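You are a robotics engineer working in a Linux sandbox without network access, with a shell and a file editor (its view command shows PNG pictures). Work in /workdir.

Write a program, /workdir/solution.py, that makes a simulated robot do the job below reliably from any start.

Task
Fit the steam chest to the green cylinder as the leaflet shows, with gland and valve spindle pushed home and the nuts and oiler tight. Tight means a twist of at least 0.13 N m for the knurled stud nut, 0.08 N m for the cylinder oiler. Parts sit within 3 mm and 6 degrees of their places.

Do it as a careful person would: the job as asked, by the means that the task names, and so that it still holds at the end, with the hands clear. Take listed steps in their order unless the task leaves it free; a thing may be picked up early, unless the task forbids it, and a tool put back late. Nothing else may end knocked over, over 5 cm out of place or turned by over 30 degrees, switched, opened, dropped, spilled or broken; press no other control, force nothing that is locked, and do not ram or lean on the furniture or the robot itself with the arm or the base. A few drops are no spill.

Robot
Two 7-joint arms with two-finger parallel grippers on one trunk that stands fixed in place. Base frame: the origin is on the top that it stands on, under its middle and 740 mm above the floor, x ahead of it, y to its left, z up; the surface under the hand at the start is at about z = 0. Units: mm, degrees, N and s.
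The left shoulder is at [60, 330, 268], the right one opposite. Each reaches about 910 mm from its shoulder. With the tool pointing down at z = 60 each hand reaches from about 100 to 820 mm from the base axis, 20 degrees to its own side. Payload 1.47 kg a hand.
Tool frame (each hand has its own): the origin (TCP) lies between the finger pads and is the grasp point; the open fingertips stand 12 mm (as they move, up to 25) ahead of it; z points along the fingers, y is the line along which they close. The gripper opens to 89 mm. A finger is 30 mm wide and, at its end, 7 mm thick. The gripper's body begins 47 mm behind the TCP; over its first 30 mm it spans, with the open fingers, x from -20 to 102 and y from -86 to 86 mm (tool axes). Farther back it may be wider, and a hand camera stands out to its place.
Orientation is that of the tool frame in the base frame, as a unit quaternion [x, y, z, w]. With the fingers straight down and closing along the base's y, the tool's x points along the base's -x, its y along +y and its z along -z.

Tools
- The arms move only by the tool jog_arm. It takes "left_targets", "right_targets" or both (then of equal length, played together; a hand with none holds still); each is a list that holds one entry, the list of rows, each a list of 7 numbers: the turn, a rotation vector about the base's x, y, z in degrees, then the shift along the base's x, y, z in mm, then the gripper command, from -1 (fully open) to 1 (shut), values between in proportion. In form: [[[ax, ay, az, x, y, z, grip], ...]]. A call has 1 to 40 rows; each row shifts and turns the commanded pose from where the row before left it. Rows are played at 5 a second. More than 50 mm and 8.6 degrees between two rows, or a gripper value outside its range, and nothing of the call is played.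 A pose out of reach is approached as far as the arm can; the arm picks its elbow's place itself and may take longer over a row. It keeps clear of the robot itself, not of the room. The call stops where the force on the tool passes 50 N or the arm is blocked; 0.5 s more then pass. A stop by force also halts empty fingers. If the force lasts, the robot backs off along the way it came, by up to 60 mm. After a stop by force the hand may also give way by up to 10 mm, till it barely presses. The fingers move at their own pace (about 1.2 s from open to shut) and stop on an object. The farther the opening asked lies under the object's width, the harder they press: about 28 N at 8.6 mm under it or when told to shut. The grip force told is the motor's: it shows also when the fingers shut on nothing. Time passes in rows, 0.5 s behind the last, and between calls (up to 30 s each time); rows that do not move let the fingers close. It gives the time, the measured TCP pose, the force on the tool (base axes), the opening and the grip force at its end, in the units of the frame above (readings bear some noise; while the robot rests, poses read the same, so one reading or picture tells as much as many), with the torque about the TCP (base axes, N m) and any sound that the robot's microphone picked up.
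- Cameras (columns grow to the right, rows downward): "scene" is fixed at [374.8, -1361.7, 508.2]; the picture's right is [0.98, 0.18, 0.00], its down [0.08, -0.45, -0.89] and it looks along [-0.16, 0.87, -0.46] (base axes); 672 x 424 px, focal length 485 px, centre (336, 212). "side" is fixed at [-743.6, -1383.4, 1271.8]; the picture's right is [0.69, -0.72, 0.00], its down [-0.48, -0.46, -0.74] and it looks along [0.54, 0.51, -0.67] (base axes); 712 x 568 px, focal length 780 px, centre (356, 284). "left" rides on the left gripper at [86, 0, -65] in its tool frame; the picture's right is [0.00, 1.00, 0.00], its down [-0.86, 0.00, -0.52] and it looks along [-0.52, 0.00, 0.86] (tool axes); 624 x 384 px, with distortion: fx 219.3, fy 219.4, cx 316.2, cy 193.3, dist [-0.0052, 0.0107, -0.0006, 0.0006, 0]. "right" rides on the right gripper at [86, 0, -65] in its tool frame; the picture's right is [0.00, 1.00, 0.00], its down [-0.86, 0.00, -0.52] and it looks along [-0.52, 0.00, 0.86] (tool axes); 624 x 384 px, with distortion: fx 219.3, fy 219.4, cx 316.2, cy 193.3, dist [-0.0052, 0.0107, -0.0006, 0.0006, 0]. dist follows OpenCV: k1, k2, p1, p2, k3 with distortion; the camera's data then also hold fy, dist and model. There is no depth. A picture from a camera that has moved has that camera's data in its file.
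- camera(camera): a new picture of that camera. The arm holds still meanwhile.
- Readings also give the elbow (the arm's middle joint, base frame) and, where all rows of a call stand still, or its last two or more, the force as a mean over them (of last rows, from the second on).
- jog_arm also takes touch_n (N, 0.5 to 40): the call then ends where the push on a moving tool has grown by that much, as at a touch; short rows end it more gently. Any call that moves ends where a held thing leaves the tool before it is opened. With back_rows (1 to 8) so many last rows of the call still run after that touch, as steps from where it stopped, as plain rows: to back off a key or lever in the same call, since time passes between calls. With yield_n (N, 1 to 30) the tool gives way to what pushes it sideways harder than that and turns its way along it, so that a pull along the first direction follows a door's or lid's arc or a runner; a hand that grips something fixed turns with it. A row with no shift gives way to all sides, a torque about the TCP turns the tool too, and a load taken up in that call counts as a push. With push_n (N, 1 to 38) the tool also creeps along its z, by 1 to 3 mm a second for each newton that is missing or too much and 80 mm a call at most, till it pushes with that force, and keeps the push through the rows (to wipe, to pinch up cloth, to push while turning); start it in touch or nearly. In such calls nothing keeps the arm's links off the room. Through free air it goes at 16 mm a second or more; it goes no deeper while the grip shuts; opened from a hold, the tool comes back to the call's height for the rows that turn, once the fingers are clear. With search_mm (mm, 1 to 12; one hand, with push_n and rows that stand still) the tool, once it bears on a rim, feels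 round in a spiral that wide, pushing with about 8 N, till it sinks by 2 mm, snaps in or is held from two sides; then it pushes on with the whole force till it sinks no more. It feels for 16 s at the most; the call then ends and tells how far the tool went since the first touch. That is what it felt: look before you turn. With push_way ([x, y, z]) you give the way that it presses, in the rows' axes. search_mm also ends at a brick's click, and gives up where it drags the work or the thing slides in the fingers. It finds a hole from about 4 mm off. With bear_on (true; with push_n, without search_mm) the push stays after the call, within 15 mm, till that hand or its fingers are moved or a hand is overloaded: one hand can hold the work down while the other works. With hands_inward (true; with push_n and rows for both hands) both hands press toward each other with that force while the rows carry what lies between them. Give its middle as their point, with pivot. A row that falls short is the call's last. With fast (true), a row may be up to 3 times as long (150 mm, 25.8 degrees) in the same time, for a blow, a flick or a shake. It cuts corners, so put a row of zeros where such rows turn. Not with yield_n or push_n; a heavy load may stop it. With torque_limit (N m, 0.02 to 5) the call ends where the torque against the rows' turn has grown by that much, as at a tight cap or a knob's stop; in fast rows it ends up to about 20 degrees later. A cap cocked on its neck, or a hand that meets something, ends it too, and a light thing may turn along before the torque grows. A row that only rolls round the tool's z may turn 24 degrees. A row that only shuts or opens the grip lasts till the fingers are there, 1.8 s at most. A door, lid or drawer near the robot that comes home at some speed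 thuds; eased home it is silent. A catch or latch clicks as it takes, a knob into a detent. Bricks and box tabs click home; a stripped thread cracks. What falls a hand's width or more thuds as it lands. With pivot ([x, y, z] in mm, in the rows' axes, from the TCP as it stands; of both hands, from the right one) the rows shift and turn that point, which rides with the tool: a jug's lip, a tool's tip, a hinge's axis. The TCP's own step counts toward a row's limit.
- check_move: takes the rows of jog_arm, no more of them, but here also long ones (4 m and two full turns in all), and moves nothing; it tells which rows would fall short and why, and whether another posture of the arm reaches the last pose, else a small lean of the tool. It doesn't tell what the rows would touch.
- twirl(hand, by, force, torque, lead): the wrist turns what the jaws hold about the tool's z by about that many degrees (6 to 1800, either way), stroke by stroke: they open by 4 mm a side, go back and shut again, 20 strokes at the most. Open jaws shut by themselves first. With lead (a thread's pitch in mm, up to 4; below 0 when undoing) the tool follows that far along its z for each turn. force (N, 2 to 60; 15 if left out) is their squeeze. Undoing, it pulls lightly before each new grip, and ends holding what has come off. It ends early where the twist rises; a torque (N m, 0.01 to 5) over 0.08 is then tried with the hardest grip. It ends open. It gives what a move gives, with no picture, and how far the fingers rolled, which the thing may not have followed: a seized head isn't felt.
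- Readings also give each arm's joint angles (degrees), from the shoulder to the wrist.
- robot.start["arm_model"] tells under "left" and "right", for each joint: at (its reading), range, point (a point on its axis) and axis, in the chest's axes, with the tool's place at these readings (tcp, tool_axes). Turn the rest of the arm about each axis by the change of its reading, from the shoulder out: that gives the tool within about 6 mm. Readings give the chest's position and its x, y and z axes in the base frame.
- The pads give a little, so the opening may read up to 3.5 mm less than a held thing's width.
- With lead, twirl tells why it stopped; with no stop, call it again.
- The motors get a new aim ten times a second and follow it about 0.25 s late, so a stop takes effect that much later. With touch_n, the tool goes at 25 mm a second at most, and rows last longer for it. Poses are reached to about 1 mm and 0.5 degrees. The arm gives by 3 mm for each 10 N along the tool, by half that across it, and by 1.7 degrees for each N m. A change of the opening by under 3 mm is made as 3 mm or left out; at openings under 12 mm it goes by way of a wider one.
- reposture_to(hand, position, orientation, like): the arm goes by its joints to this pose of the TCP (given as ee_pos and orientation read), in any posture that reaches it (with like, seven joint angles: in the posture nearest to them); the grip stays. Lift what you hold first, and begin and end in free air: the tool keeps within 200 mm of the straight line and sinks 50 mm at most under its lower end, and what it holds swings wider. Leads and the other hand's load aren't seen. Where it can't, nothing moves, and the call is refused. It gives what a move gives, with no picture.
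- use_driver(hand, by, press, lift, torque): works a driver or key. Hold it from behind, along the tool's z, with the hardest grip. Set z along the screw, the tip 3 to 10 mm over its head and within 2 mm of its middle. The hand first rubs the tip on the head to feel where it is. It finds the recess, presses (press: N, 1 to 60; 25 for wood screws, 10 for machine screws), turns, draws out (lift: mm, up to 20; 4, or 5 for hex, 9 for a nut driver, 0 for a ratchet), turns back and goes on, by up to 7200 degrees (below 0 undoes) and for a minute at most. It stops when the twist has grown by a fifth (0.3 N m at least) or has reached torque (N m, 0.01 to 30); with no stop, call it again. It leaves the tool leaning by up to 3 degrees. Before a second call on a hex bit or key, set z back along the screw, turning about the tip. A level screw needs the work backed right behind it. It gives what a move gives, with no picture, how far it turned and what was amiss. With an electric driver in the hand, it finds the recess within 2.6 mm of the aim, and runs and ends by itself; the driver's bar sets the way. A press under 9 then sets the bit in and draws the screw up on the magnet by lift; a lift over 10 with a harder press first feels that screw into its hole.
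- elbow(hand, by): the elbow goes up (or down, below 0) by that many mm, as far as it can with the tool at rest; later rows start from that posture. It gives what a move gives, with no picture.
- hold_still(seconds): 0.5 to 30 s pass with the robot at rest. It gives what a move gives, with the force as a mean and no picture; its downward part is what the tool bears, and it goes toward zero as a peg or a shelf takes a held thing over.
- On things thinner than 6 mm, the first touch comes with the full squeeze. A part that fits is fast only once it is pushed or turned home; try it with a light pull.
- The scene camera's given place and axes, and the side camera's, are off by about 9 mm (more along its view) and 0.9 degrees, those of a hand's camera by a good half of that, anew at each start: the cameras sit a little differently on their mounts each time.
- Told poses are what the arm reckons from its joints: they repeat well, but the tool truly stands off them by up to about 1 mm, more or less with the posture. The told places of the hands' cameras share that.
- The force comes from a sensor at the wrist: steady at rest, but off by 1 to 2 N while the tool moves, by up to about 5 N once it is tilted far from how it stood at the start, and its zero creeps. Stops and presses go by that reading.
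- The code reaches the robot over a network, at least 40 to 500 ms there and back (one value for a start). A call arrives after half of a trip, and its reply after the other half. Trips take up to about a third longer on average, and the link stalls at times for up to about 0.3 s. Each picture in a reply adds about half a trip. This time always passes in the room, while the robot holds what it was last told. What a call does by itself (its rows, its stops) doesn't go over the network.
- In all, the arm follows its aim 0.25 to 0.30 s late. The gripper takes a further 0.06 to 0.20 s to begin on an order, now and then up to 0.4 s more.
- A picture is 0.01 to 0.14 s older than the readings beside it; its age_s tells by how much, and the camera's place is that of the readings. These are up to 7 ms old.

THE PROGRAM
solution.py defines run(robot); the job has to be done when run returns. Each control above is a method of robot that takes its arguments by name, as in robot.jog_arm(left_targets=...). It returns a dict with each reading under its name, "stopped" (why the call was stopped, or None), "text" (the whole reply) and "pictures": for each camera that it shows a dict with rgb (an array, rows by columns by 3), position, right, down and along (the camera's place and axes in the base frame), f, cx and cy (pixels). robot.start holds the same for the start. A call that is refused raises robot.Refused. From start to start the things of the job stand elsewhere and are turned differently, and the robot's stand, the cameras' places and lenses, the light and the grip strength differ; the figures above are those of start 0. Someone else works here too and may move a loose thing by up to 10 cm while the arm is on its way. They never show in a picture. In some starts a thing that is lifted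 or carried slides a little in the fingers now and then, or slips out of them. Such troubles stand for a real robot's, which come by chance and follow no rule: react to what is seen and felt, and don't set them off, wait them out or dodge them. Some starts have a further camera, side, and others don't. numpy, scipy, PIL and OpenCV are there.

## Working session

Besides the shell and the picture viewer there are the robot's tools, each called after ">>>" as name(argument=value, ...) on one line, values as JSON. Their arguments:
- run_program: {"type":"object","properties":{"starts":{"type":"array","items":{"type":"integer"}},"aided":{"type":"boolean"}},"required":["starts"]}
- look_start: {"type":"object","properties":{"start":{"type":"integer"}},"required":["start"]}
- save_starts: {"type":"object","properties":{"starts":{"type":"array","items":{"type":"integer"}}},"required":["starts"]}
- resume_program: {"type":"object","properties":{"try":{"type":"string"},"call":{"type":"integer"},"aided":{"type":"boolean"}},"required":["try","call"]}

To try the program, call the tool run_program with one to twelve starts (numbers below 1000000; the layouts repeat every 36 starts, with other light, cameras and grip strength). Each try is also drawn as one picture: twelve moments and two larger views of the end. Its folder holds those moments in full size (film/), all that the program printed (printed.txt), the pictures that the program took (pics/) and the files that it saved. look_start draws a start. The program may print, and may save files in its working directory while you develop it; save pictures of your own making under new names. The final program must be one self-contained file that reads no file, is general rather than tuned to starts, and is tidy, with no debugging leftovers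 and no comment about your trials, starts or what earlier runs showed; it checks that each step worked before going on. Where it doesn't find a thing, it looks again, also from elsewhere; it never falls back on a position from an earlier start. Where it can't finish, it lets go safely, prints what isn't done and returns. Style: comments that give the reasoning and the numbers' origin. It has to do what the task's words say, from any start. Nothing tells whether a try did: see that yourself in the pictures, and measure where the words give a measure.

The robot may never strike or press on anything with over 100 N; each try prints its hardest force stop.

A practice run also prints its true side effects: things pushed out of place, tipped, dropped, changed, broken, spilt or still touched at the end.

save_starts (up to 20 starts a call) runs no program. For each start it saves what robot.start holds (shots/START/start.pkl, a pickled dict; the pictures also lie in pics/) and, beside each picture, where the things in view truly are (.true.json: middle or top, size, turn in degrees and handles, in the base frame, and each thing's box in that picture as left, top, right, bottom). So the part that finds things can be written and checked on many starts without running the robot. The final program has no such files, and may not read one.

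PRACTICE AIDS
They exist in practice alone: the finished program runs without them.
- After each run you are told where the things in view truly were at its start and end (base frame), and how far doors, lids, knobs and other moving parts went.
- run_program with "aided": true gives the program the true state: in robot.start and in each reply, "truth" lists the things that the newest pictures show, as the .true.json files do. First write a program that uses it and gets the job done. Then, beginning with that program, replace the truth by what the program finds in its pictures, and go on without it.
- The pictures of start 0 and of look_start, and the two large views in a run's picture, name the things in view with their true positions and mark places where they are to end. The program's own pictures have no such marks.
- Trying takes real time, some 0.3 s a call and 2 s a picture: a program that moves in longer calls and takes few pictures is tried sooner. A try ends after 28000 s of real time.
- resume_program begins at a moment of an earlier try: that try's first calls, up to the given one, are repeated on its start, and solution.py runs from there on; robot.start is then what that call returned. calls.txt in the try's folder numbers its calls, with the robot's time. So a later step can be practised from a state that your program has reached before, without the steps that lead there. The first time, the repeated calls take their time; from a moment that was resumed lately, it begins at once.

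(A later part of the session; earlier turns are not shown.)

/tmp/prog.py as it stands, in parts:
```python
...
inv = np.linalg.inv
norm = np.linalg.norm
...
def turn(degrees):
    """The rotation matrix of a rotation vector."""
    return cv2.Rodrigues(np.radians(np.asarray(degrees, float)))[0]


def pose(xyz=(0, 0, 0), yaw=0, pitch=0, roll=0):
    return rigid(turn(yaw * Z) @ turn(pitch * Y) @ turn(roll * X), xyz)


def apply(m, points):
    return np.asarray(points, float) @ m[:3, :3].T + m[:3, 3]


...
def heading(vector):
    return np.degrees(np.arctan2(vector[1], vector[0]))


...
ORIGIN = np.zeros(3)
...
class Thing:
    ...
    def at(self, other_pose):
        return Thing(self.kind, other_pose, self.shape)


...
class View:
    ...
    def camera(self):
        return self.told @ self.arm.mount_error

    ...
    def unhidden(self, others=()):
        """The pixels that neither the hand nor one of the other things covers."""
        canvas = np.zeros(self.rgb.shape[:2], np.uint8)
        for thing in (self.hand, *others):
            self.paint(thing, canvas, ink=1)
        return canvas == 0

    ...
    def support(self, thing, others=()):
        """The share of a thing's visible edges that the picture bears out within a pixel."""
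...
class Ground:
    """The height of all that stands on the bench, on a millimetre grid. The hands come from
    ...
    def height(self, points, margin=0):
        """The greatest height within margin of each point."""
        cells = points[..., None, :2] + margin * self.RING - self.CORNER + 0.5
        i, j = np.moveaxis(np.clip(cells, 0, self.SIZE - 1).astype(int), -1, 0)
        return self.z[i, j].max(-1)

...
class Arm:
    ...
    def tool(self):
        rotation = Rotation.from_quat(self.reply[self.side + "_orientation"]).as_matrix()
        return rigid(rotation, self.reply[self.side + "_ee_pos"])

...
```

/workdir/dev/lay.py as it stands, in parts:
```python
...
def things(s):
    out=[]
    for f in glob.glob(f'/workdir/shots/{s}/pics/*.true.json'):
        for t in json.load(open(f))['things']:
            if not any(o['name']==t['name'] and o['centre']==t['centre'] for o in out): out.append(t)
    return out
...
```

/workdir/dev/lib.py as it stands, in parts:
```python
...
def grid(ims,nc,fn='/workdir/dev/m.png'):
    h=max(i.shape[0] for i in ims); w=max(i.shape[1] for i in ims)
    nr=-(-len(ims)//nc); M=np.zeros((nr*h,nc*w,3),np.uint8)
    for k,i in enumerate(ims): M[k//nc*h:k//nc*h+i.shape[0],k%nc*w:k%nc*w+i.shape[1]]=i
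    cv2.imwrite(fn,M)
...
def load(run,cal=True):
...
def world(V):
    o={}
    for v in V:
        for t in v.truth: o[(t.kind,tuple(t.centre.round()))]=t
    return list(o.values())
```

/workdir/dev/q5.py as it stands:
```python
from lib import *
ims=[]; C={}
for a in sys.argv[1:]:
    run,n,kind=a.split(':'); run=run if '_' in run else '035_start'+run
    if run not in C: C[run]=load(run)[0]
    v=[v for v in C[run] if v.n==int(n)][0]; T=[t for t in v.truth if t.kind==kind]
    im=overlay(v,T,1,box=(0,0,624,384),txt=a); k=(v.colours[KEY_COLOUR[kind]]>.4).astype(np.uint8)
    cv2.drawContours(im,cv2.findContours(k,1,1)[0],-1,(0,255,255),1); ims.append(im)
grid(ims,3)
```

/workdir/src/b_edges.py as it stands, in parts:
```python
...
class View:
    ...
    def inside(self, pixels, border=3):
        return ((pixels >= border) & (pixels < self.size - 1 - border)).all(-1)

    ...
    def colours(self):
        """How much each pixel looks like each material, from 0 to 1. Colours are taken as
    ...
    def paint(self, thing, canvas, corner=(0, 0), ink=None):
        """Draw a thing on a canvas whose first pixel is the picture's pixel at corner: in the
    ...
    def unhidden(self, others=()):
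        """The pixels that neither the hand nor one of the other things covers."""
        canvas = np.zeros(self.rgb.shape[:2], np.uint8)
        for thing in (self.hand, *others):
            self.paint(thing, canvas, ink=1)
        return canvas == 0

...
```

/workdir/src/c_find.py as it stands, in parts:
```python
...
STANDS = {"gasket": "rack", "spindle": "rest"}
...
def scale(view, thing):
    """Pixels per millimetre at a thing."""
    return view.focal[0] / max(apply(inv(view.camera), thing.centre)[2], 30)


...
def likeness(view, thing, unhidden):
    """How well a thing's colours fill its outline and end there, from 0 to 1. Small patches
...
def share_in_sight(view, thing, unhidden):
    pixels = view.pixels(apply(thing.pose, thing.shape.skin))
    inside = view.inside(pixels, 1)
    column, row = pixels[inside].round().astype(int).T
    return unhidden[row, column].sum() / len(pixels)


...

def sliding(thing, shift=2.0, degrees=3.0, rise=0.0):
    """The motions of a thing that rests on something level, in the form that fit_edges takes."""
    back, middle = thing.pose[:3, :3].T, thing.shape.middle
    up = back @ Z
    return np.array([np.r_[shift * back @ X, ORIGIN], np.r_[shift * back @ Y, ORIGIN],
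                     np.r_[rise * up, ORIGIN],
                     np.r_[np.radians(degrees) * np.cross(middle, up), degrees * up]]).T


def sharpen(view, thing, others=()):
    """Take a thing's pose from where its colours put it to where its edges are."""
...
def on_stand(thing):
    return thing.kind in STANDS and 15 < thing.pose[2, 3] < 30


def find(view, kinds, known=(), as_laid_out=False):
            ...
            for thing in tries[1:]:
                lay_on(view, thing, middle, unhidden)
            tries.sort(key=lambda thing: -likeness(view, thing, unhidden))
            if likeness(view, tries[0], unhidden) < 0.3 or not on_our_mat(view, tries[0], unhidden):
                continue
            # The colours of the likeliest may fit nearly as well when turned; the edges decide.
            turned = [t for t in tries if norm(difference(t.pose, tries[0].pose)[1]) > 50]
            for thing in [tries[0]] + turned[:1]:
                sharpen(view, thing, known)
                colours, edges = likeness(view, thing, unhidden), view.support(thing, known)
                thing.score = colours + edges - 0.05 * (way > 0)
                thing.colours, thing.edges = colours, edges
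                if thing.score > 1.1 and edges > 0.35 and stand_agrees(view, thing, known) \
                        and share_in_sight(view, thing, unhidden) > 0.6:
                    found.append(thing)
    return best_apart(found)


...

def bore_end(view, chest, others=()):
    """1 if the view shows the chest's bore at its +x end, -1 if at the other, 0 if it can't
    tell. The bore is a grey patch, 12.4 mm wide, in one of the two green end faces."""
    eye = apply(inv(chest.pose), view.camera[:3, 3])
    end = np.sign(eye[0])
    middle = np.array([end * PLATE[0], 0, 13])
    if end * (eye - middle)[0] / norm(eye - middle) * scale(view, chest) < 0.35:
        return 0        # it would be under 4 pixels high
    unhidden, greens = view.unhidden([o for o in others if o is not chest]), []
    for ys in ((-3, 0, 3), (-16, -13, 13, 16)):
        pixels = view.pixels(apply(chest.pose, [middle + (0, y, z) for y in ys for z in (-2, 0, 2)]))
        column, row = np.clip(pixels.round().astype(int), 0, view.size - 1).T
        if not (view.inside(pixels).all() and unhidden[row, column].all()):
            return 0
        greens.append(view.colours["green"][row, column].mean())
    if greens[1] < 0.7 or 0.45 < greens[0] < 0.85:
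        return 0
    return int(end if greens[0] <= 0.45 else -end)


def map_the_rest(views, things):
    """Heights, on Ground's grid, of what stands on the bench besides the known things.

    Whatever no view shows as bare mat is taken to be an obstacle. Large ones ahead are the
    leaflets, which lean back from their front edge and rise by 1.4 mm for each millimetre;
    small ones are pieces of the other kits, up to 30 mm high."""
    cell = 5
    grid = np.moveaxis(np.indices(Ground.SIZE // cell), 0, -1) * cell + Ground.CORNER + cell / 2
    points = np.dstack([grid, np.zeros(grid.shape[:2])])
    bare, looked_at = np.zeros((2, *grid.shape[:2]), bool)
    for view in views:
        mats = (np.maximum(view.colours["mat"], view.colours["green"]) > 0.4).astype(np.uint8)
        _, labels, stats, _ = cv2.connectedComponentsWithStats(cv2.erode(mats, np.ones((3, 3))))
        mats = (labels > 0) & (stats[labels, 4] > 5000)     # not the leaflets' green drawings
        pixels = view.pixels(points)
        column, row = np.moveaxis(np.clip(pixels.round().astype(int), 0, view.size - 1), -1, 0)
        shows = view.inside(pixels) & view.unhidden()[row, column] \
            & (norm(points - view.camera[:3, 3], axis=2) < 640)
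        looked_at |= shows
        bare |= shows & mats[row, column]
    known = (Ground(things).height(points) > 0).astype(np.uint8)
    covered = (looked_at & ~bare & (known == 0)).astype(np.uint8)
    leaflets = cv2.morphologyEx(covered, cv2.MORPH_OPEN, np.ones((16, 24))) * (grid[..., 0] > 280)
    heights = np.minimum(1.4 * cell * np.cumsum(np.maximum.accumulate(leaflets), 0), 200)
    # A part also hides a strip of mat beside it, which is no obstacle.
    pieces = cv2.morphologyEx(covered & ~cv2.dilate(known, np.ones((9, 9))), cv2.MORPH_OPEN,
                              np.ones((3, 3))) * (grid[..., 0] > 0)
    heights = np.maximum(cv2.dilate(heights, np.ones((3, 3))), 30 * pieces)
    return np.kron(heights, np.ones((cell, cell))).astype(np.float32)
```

View /workdir/dev/m.png

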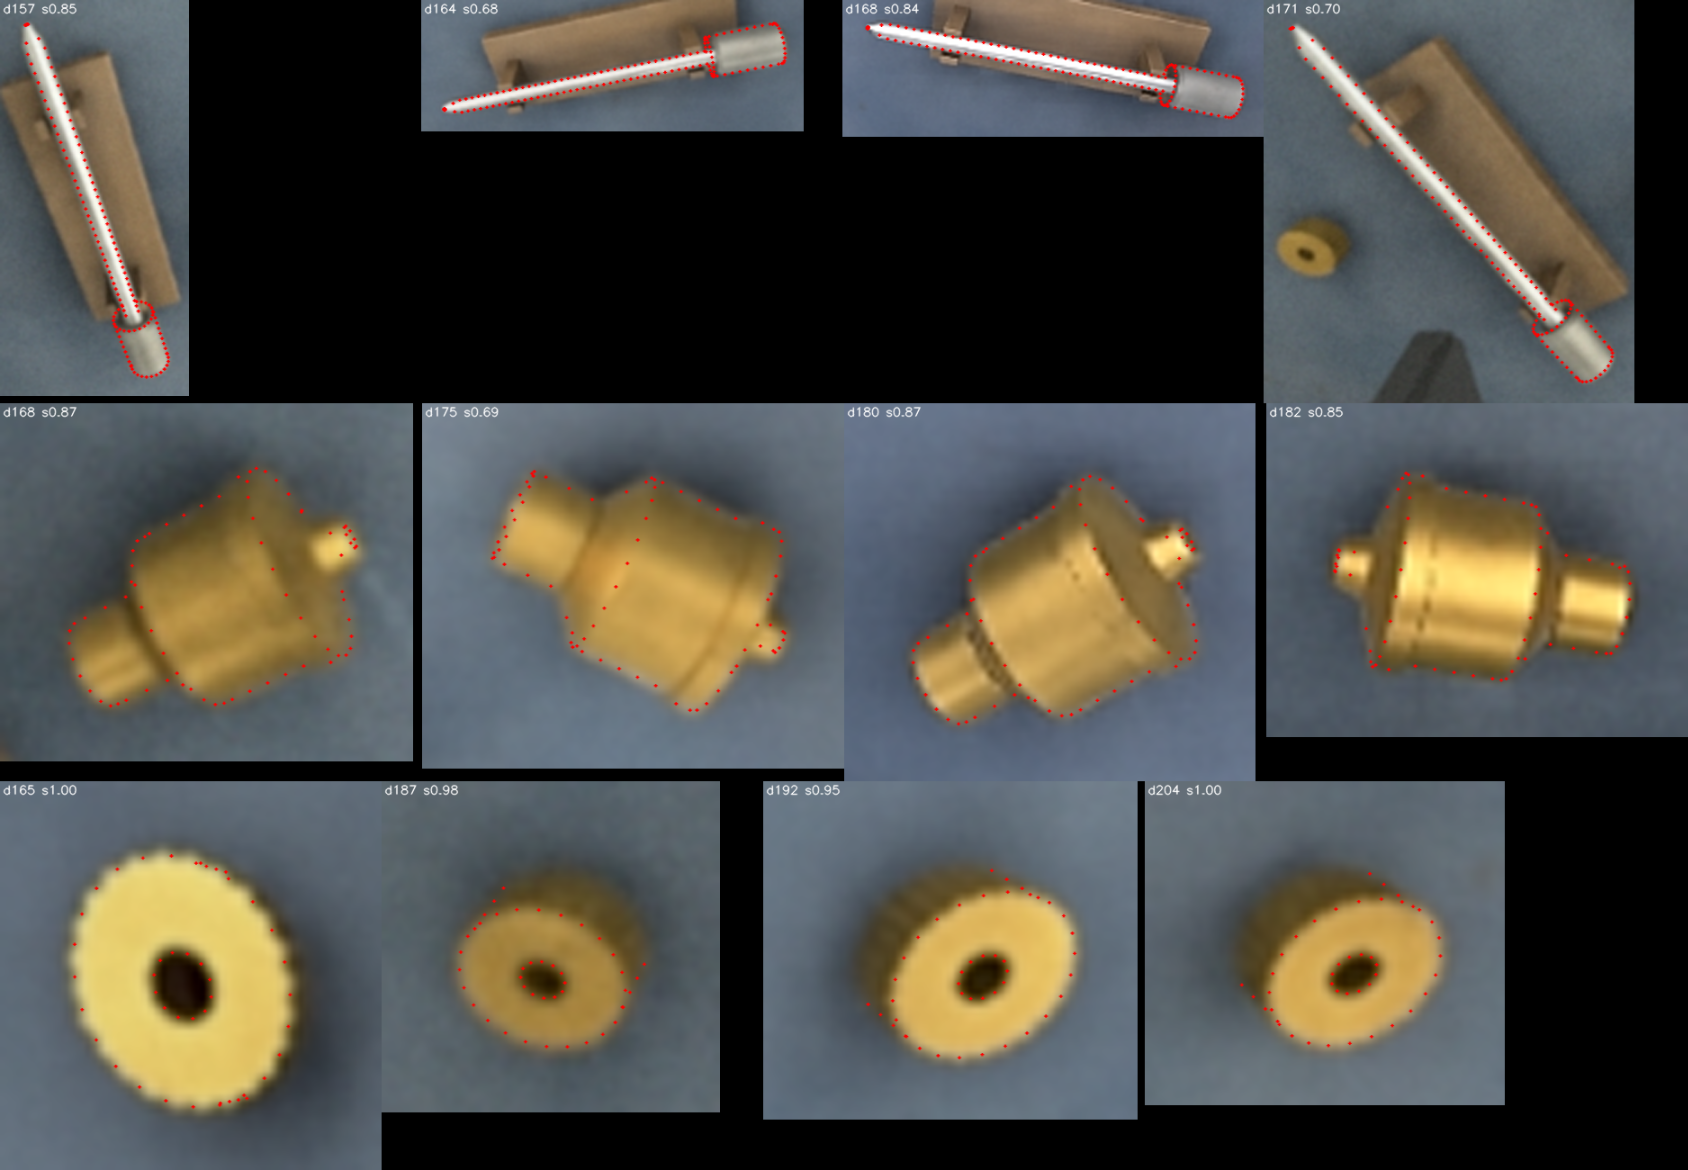

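```bash
cd /workdir/dev && sed -i 's/T=\[t for t in v.truth if t.kind==kind\]/T=[t for t in v.truth if t.kind==kind] or [t for t in world(C[run]) if t.kind==kind]/' q5.py && python q5.py 2:16:cylinder 59:16:cylinder 59:25:chest 59:48:chest 0:57:gasket 2:37:spindle 98:31:nut 98:16:cylinder 59:67:spindle
```

```text
(no output)
```

View /workdir/dev/m.png

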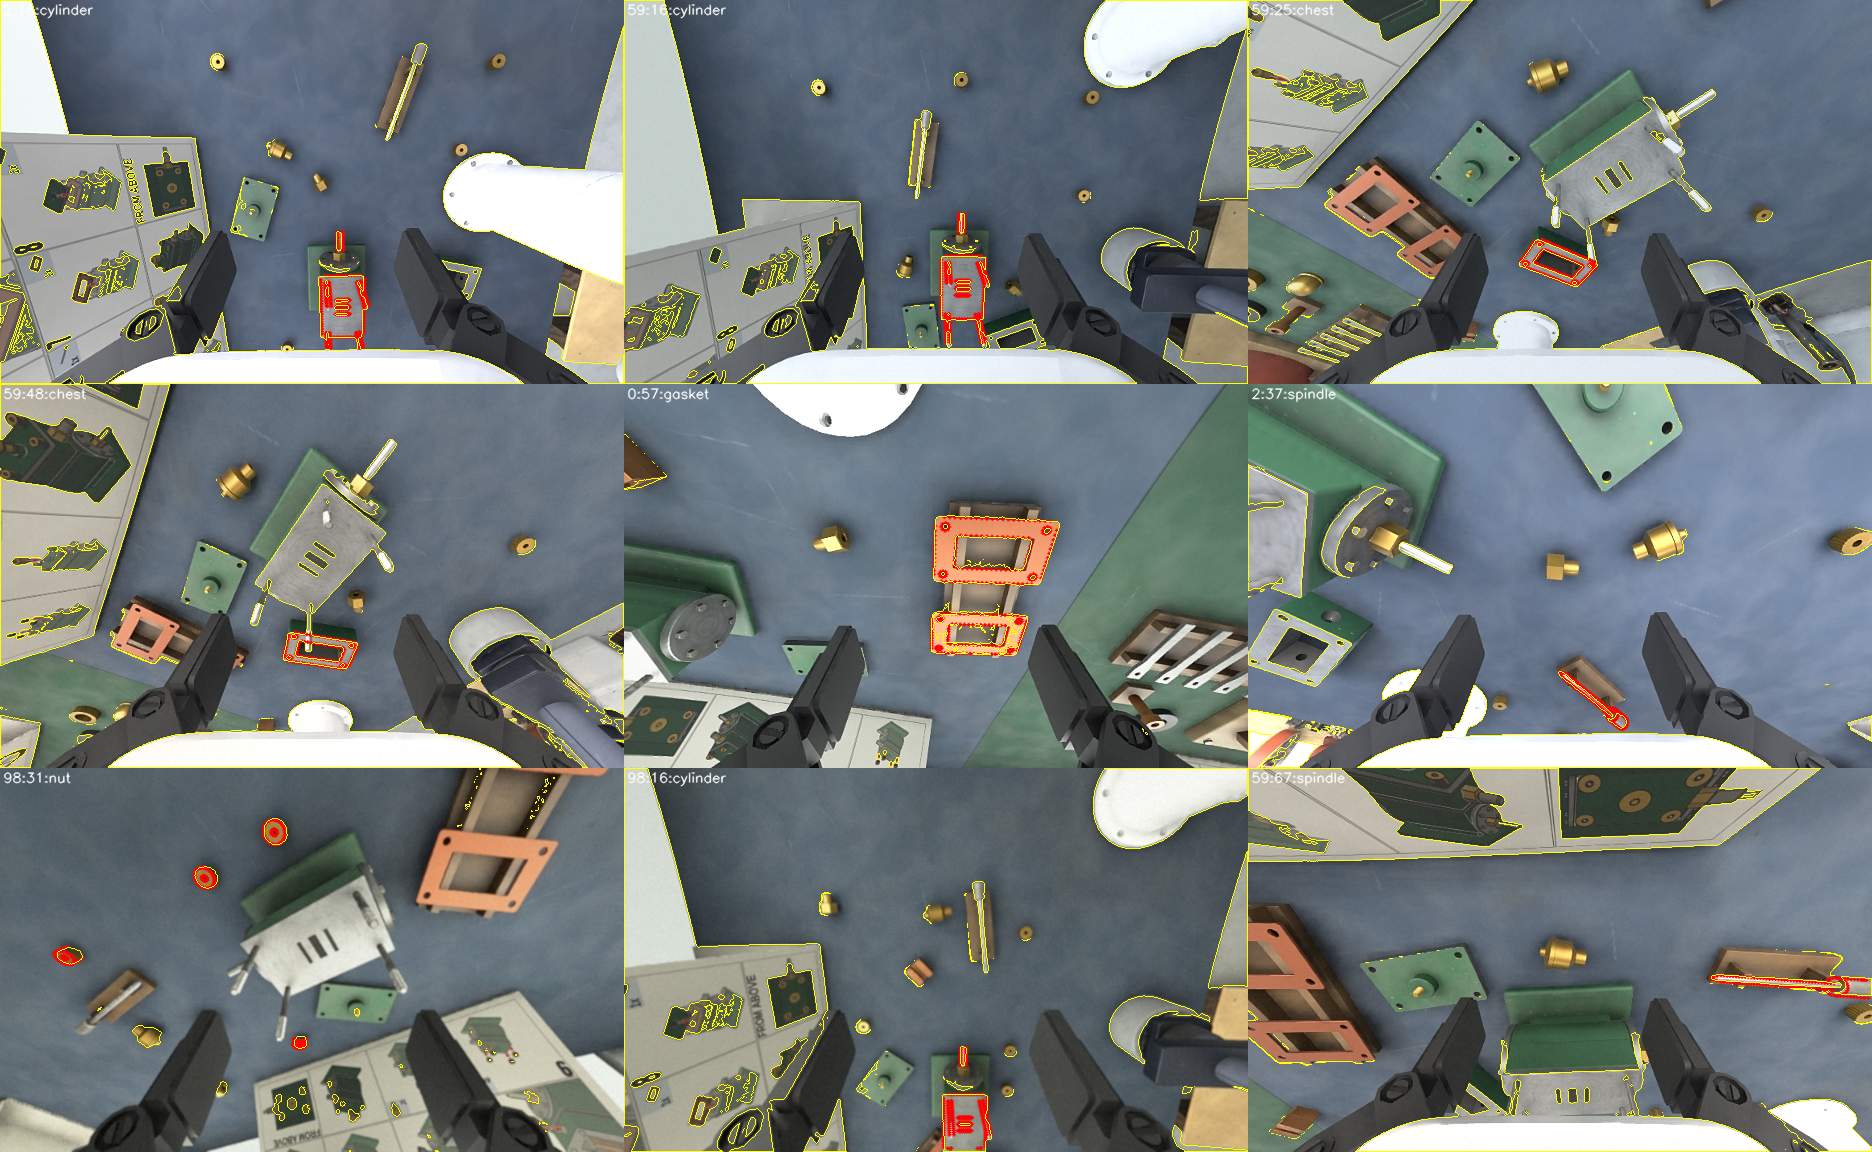

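```bash
cd /workdir && python - <<'E'
s=open('src/b_edges.py').read()
s=s.replace('''        for thing in (self.hand, *others):
            self.paint(thing, canvas, ink=1)
        return canvas == 0''','''        self.paint(self.hand, canvas, ink=1)
        canvas = cv2.dilate(canvas, np.ones((13, 9)))   # so near, 1 mm of error is 4 pixels
        for thing in others:
            if apply(inv(self.camera), thing.centre)[2] > 0:
                self.paint(thing, canvas, ink=1)
        return canvas == 0''')
open('src/b_edges.py','w').write(s)
s=open('src/c_find.py').read()
s=s.replace('''def sliding(''','''def nudge(view, thing, unhidden):
    """Shift and turn a thing for as long as its colours fit better."""
    step, best = 0.08 * thing.shape.radius, likeness(view, thing, unhidden)
    for own_shift, yaw in ((X, 0), (Y, 0), (ORIGIN, 4), (X, 0), (Y, 0)):
        for sign in (-1, 1):
            for _ in range(5):
                shift = turn(heading(thing.pose[:, 0]) * Z) @ own_shift * step * sign
                trial = thing.at(pose(thing.centre + shift, sign * yaw) @ pose(-thing.centre)
                                 @ thing.pose)
                score = likeness(view, trial, unhidden)
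                if score <= best:
                    break
                best, thing.pose = score, trial.pose


def sliding(''')
s=s.replace('''                sharpen(view, thing, known)
''','''                nudge(view, thing, unhidden)
                sharpen(view, thing, known)
''')
s=s.replace('''def bore_end(''','''def rod_end(views, cylinder):
    """1 if the piston rod is at the cylinder's +x end, -1 if at the other. It leaves the end
    cover through a brass nut."""
    votes = 0.0
    for view, end in itertools.product(views, (-1, 1)):
        points = apply(cylinder.pose, [(63 * end, y, 51) for y in (-3, 0, 3)])
        pixels = view.pixels(points)
        column, row = pixels[view.inside(pixels)].round().astype(int).T
        votes += end * view.colours["brass"][row, column].sum()
    return 1 if votes >= 0 else -1


def bore_end(''')
open('src/c_find.py','w').write(s)
E
cd dev; python q2.py 035_start0 035_start2 > /tmp/a.txt & python q2.py 035_start59 035_start98 > /tmp/b.txt; wait; cat /tmp/a.txt /tmp/b.txt | grep -v "^[a-z]* [0-9]* \[" ; cat > q6.py <<'E'
from lib import *
ims=[]
for run in sys.argv[1:]:
    V,A=load(run); T=world(V); K=[Thing("column",pose((x,y,0))) for x,y in ((60,330),(60,-330),(0,0))]
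    S=[v for v in V if v.tool[2,3]>240]
    K+=[Thing(STANDS[t.kind],t.pose) for t in T if on_stand(t)]
    t0=time.time(); H=map_the_rest(S,T+K); g=Ground(T+K,H); print(time.time()-t0, [(v.n,bore_end(v,t,T)) for v in V for t in v.truth if t.kind=='chest'], rod_end(V,[t for t in T if t.kind=='cylinder'][0]))
    im=cv2.applyColorMap(np.clip(np.sqrt(g.z)*17,0,255).astype(np.uint8),cv2.COLORMAP_TURBO)[200:1100,200:2200][::-1,::-1]
    ims.append(cv2.resize(im,None,fx=.4,fy=.4))
grid(ims,2)
E
python q6.py 035_start0 035_start2 035_start59 035_start98
```

```text
start0 31 r 159 3.0s cyli!![ 296. -466.   64.] 0.91/0.79 | MISS cylinder1.0:0.92
start0 49 r 94 1.9s  | MISS nut1.0:0.00
start0 57 l 121 2.0s  | MISS gasket1.0:0.43
start2 13 r 249 1.6s valv 0.61/0.57 E[ 1.  2. -0. 90.] 
start2 19 r 249 1.3s nut!![ 130. -818.    6.] 0.56/0.56 
start2 34 r 94 0.8s  | MISS nut1.0:0.10
start2 43 r 95 2.5s cyli!![ 259. -202.   64.] 0.83/0.50 | MISS chest1.0:0.20
start2 51 l 159 2.5s cyli!![ 295. -167.   64.] 0.87/0.87 | MISS cylinder1.0:0.85
start59 22 r 249 0.8s glan!![ 297. -272.   10.] 0.64/0.48 
start59 25 r 159 2.6s  | MISS chest1.0:0.57
start59 37 r 94 3.1s nut!![268. -36.   9.] 0.67/0.69 
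start59 42 l 160 2.4s cyli!![297.  35.  64.] 0.79/0.88 | MISS cylinder1.0:0.79
start59 48 l 160 2.0s  | MISS chest1.0:0.68
start59 51 l 159 2.7s nut!![196.  64.   9.] 0.70/0.70 | MISS gland1.0:0.61
start59 58 l 94 1.1s nut!![202.  51.   9.] 0.71/0.46 
start59 67 l 95 3.5s  | MISS gland1.0:0.00 spindle0.9:0.63
start98 16 r 249 1.8s cyli!![296. 135.  64.] 0.76/0.73 
start98 22 r 160 2.5s nut 0.39/0.79 E[-6. -1.  3.  0.] | MISS nut1.0:0.22
start98 37 r 95 1.9s spin!![ 229. -145.    6.] 0.62/0.63 
start98 51 l 159 2.6s valv 0.81/0.67 E[ 1.  0.  4. 88.] 
start98 63 l 95 2.8s nut 0.30/0.88 E[16. -7.  3. -0.] | MISS nut1.0:0.00
0.19785308837890625 [(5, 0), (8, 0), (13, 0), (16, 0), (19, 0), (22, 0), (25, 0), (28, 0), (31, 0), (34, 0), (37, 0), (40, 0), (43, 0), (46, 0), (49, 0), (52, 0), (57, 0), (60, 0), (63, 0), (66, 1)] 1
0.14141035079956055 [(5, 0), (8, 0), (13, 0), (16, 0), (19, 0), (22, 0), (25, 0), (28, 0), (31, 0), (34, 0), (37, 0), (40, 0), (43, 0), (46, 0), (51, 0), (54, 0), (57, 0), (60, 0), (63, 0)] 1
0.1854712963104248 [(5, 0), (8, 0), (11, 0), (16, 0), (19, 0), (22, 0), (25, 0), (28, 0), (31, 0), (34, 0), (37, 0), (42, 0), (45, 0), (48, 0), (51, 0), (54, 0), (58, 0), (61, 0), (64, 0), (67, 0)] 1
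0.1550300121307373 [(5, 0), (8, 0), (11, 0), (16, 0), (19, 0), (22, 0), (25, 0), (28, 0), (31, 0), (34, 0), (37, 0), (40, 0), (43, 0), (48, 0), (51, 0), (54, 0), (57, 0), (60, 0), (63, 1)] 1
```

View /workdir/dev/m.png

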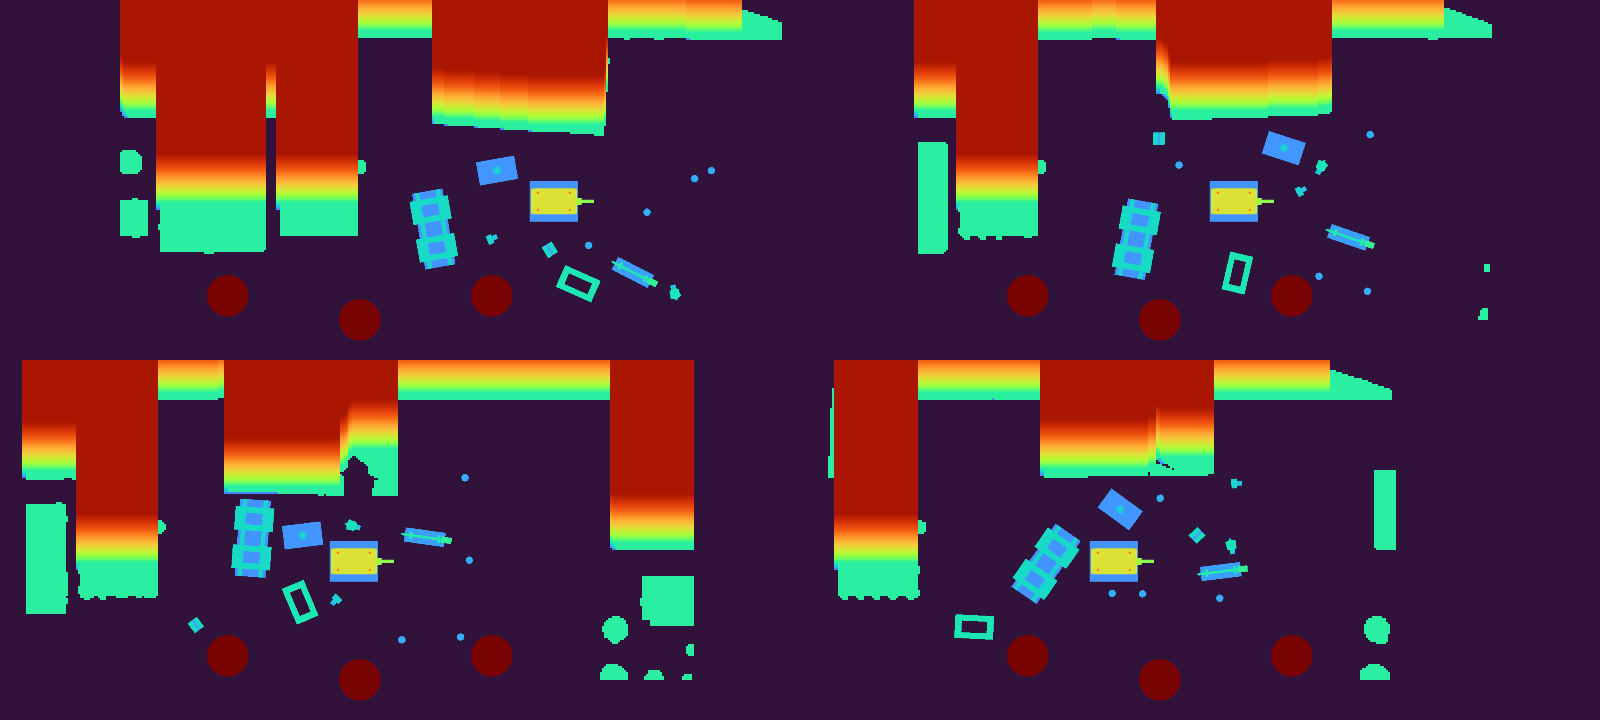

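```bash
cd /workdir && python - <<'E'
s=open('src/c_find.py').read()
a=s.index('def map_the_rest')
s=s[:a]+'''def map_the_rest(views, things):
    """Heights, on Ground's grid, of what stands on the bench besides the known things.

    Whatever no view shows as bare mat is an obstacle. The large pale ones are leaflets, which
    lean back from their front edge and rise by 1.4 mm for each millimetre. The others are
    pieces of other kits, about 30 mm high."""
    cell = 5
    grid = np.moveaxis(np.indices(Ground.SIZE // cell), 0, -1) * cell + Ground.CORNER + cell / 2
    points = np.dstack([grid, np.zeros(grid.shape[:2])])
    looked_at, blue, green, pale = np.zeros((4, *grid.shape[:2]), np.uint8)
    for view in views:
        pixels = view.pixels(points)
        column, row = np.moveaxis(np.clip(pixels.round().astype(int), 0, view.size - 1), -1, 0)
        shows = view.inside(pixels) & view.unhidden()[row, column] \\
            & (norm(points - view.camera[:3, 3], axis=2) < 640)
        looked_at |= shows
        for seen, colour in ((blue, "mat"), (green, "green"), (pale, "steel")):
            mask = cv2.erode((view.colours[colour] > 0.4).astype(np.uint8), np.ones((3, 3)))
            _, labels, stats, _ = cv2.connectedComponentsWithStats(mask)
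            seen |= shows & ((labels > 0) & (stats[labels, 4] > 1500))[row, column]
    known = (Ground(things).height(points) > 0).astype(np.uint8)
    # Closing by 100 mm bridges the drawings; opening by as much leaves nothing but leaflets.
    paper = cv2.morphologyEx(pale & ~blue & ~known & (grid[..., 0] > 280), cv2.MORPH_CLOSE,
                             np.ones((21, 21))) & ~blue
    paper = cv2.morphologyEx(paper, cv2.MORPH_OPEN, np.ones((15, 21)))
    heights = np.minimum(1.4 * cell * np.cumsum(np.maximum.accumulate(paper), 0), 200)
    # A part also hides a strip of mat beside it, which is no obstacle.
    pieces = looked_at & ~blue & ~green & ~cv2.dilate(known, np.ones((11, 11)))
    pieces = cv2.morphologyEx(pieces, cv2.MORPH_OPEN, np.ones((3, 3))) * (grid[..., 0] > 0)
    heights = np.maximum(cv2.dilate(heights, np.ones((3, 3))), 30 * pieces)
    return np.kron(heights, np.ones((cell, cell))).astype(np.float32)
'''
open('src/c_find.py','w').write(s)
E
cd dev; python q6.py 035_start0 035_start2 035_start59 035_start98 >/dev/null; cat > q7.py <<'E'
from lib import *
for run in sys.argv[1:]:
    V,A=load(run)
    for v in V:
        for chest in [t for t in v.truth if t.kind=='chest']:
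            if share_in_sight(v,chest,v.unhidden())<.7: continue
            sharpen(v,chest,v.truth); eye=apply(inv(chest.pose),v.camera[:3,3]); end=np.sign(eye[0]); middle=np.array([end*48,0,13])
            r=end*(eye-middle)[0]/norm(eye-middle)*scale(v,chest)
            if r<.2: continue
            g=[]
            for ys in ((-3,0,3),(-16,-13,13,16)):
                px=v.pixels(apply(chest.pose,[middle+(0,y,z) for y in ys for z in (-2,0,2)])); c,rw=np.clip(px.round().astype(int),0,v.size-1).T
                f=np.log(cv2.GaussianBlur(v.rgb.astype(np.float32),(0,0),.7)[rw,c]+4); g+= [v.colours['green'][rw,c].mean(),(2*f[:,1]-f[:,0]-f[:,2]).mean()]
            print(run[4:],v.n,int(end),'res %.2f'%r,np.array(g),'sup %.2f'%v.support(chest,v.truth))
E
python q7.py 035_start0 035_start2 035_start59 035_start98
```

```text
start0 16 -1 res 0.32 [1.   0.82 1.   0.85] sup 1.00
start0 43 -1 res 0.65 [1.   0.74 1.   0.79] sup 0.98
start0 66 -1 res 0.71 [1.   0.73 1.   0.77] sup 0.98
start2 13 1 res 0.27 [0.35 0.18 1.   0.8 ] sup 1.00
start2 22 1 res 0.55 [0.   0.03 1.   0.83] sup 1.00
start2 25 1 res 0.44 [0.01 0.09 1.   0.85] sup 1.00
start2 28 1 res 0.42 [0.01 0.09 1.   0.82] sup 1.00
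start2 31 1 res 0.33 [0.   0.07 1.   0.72] sup 1.00
start2 37 1 res 0.84 [0.   0.02 1.   0.78] sup 0.98
start2 40 1 res 0.50 [0.09 0.06 1.   0.76] sup 0.97
start2 43 1 res 0.78 [ 0.   -0.02  0.   -0.01] sup 0.96
start2 46 1 res 0.77 [0.   0.02 1.   0.71] sup 1.00
start2 57 1 res 0.52 [0.   0.07 1.   0.88] sup 1.00
start2 60 1 res 0.43 [0.02 0.12 1.   0.83] sup 1.00
start59 31 -1 res 0.25 [1.   0.7  1.   0.73] sup 1.00
start59 51 -1 res 0.23 [1.   0.7  1.   0.74] sup 1.00
start59 58 -1 res 0.24 [1.   0.65 1.   0.66] sup 0.86
start59 64 -1 res 0.59 [1.   0.74 1.   0.82] sup 0.99
start98 51 1 res 0.59 [0.   0.09 1.   0.7 ] sup 0.98
start98 54 1 res 0.38 [0.08 0.18 1.   0.66] sup 0.87
start98 60 -1 res 0.30 [1.   0.68 1.   0.7 ] sup 1.00
```

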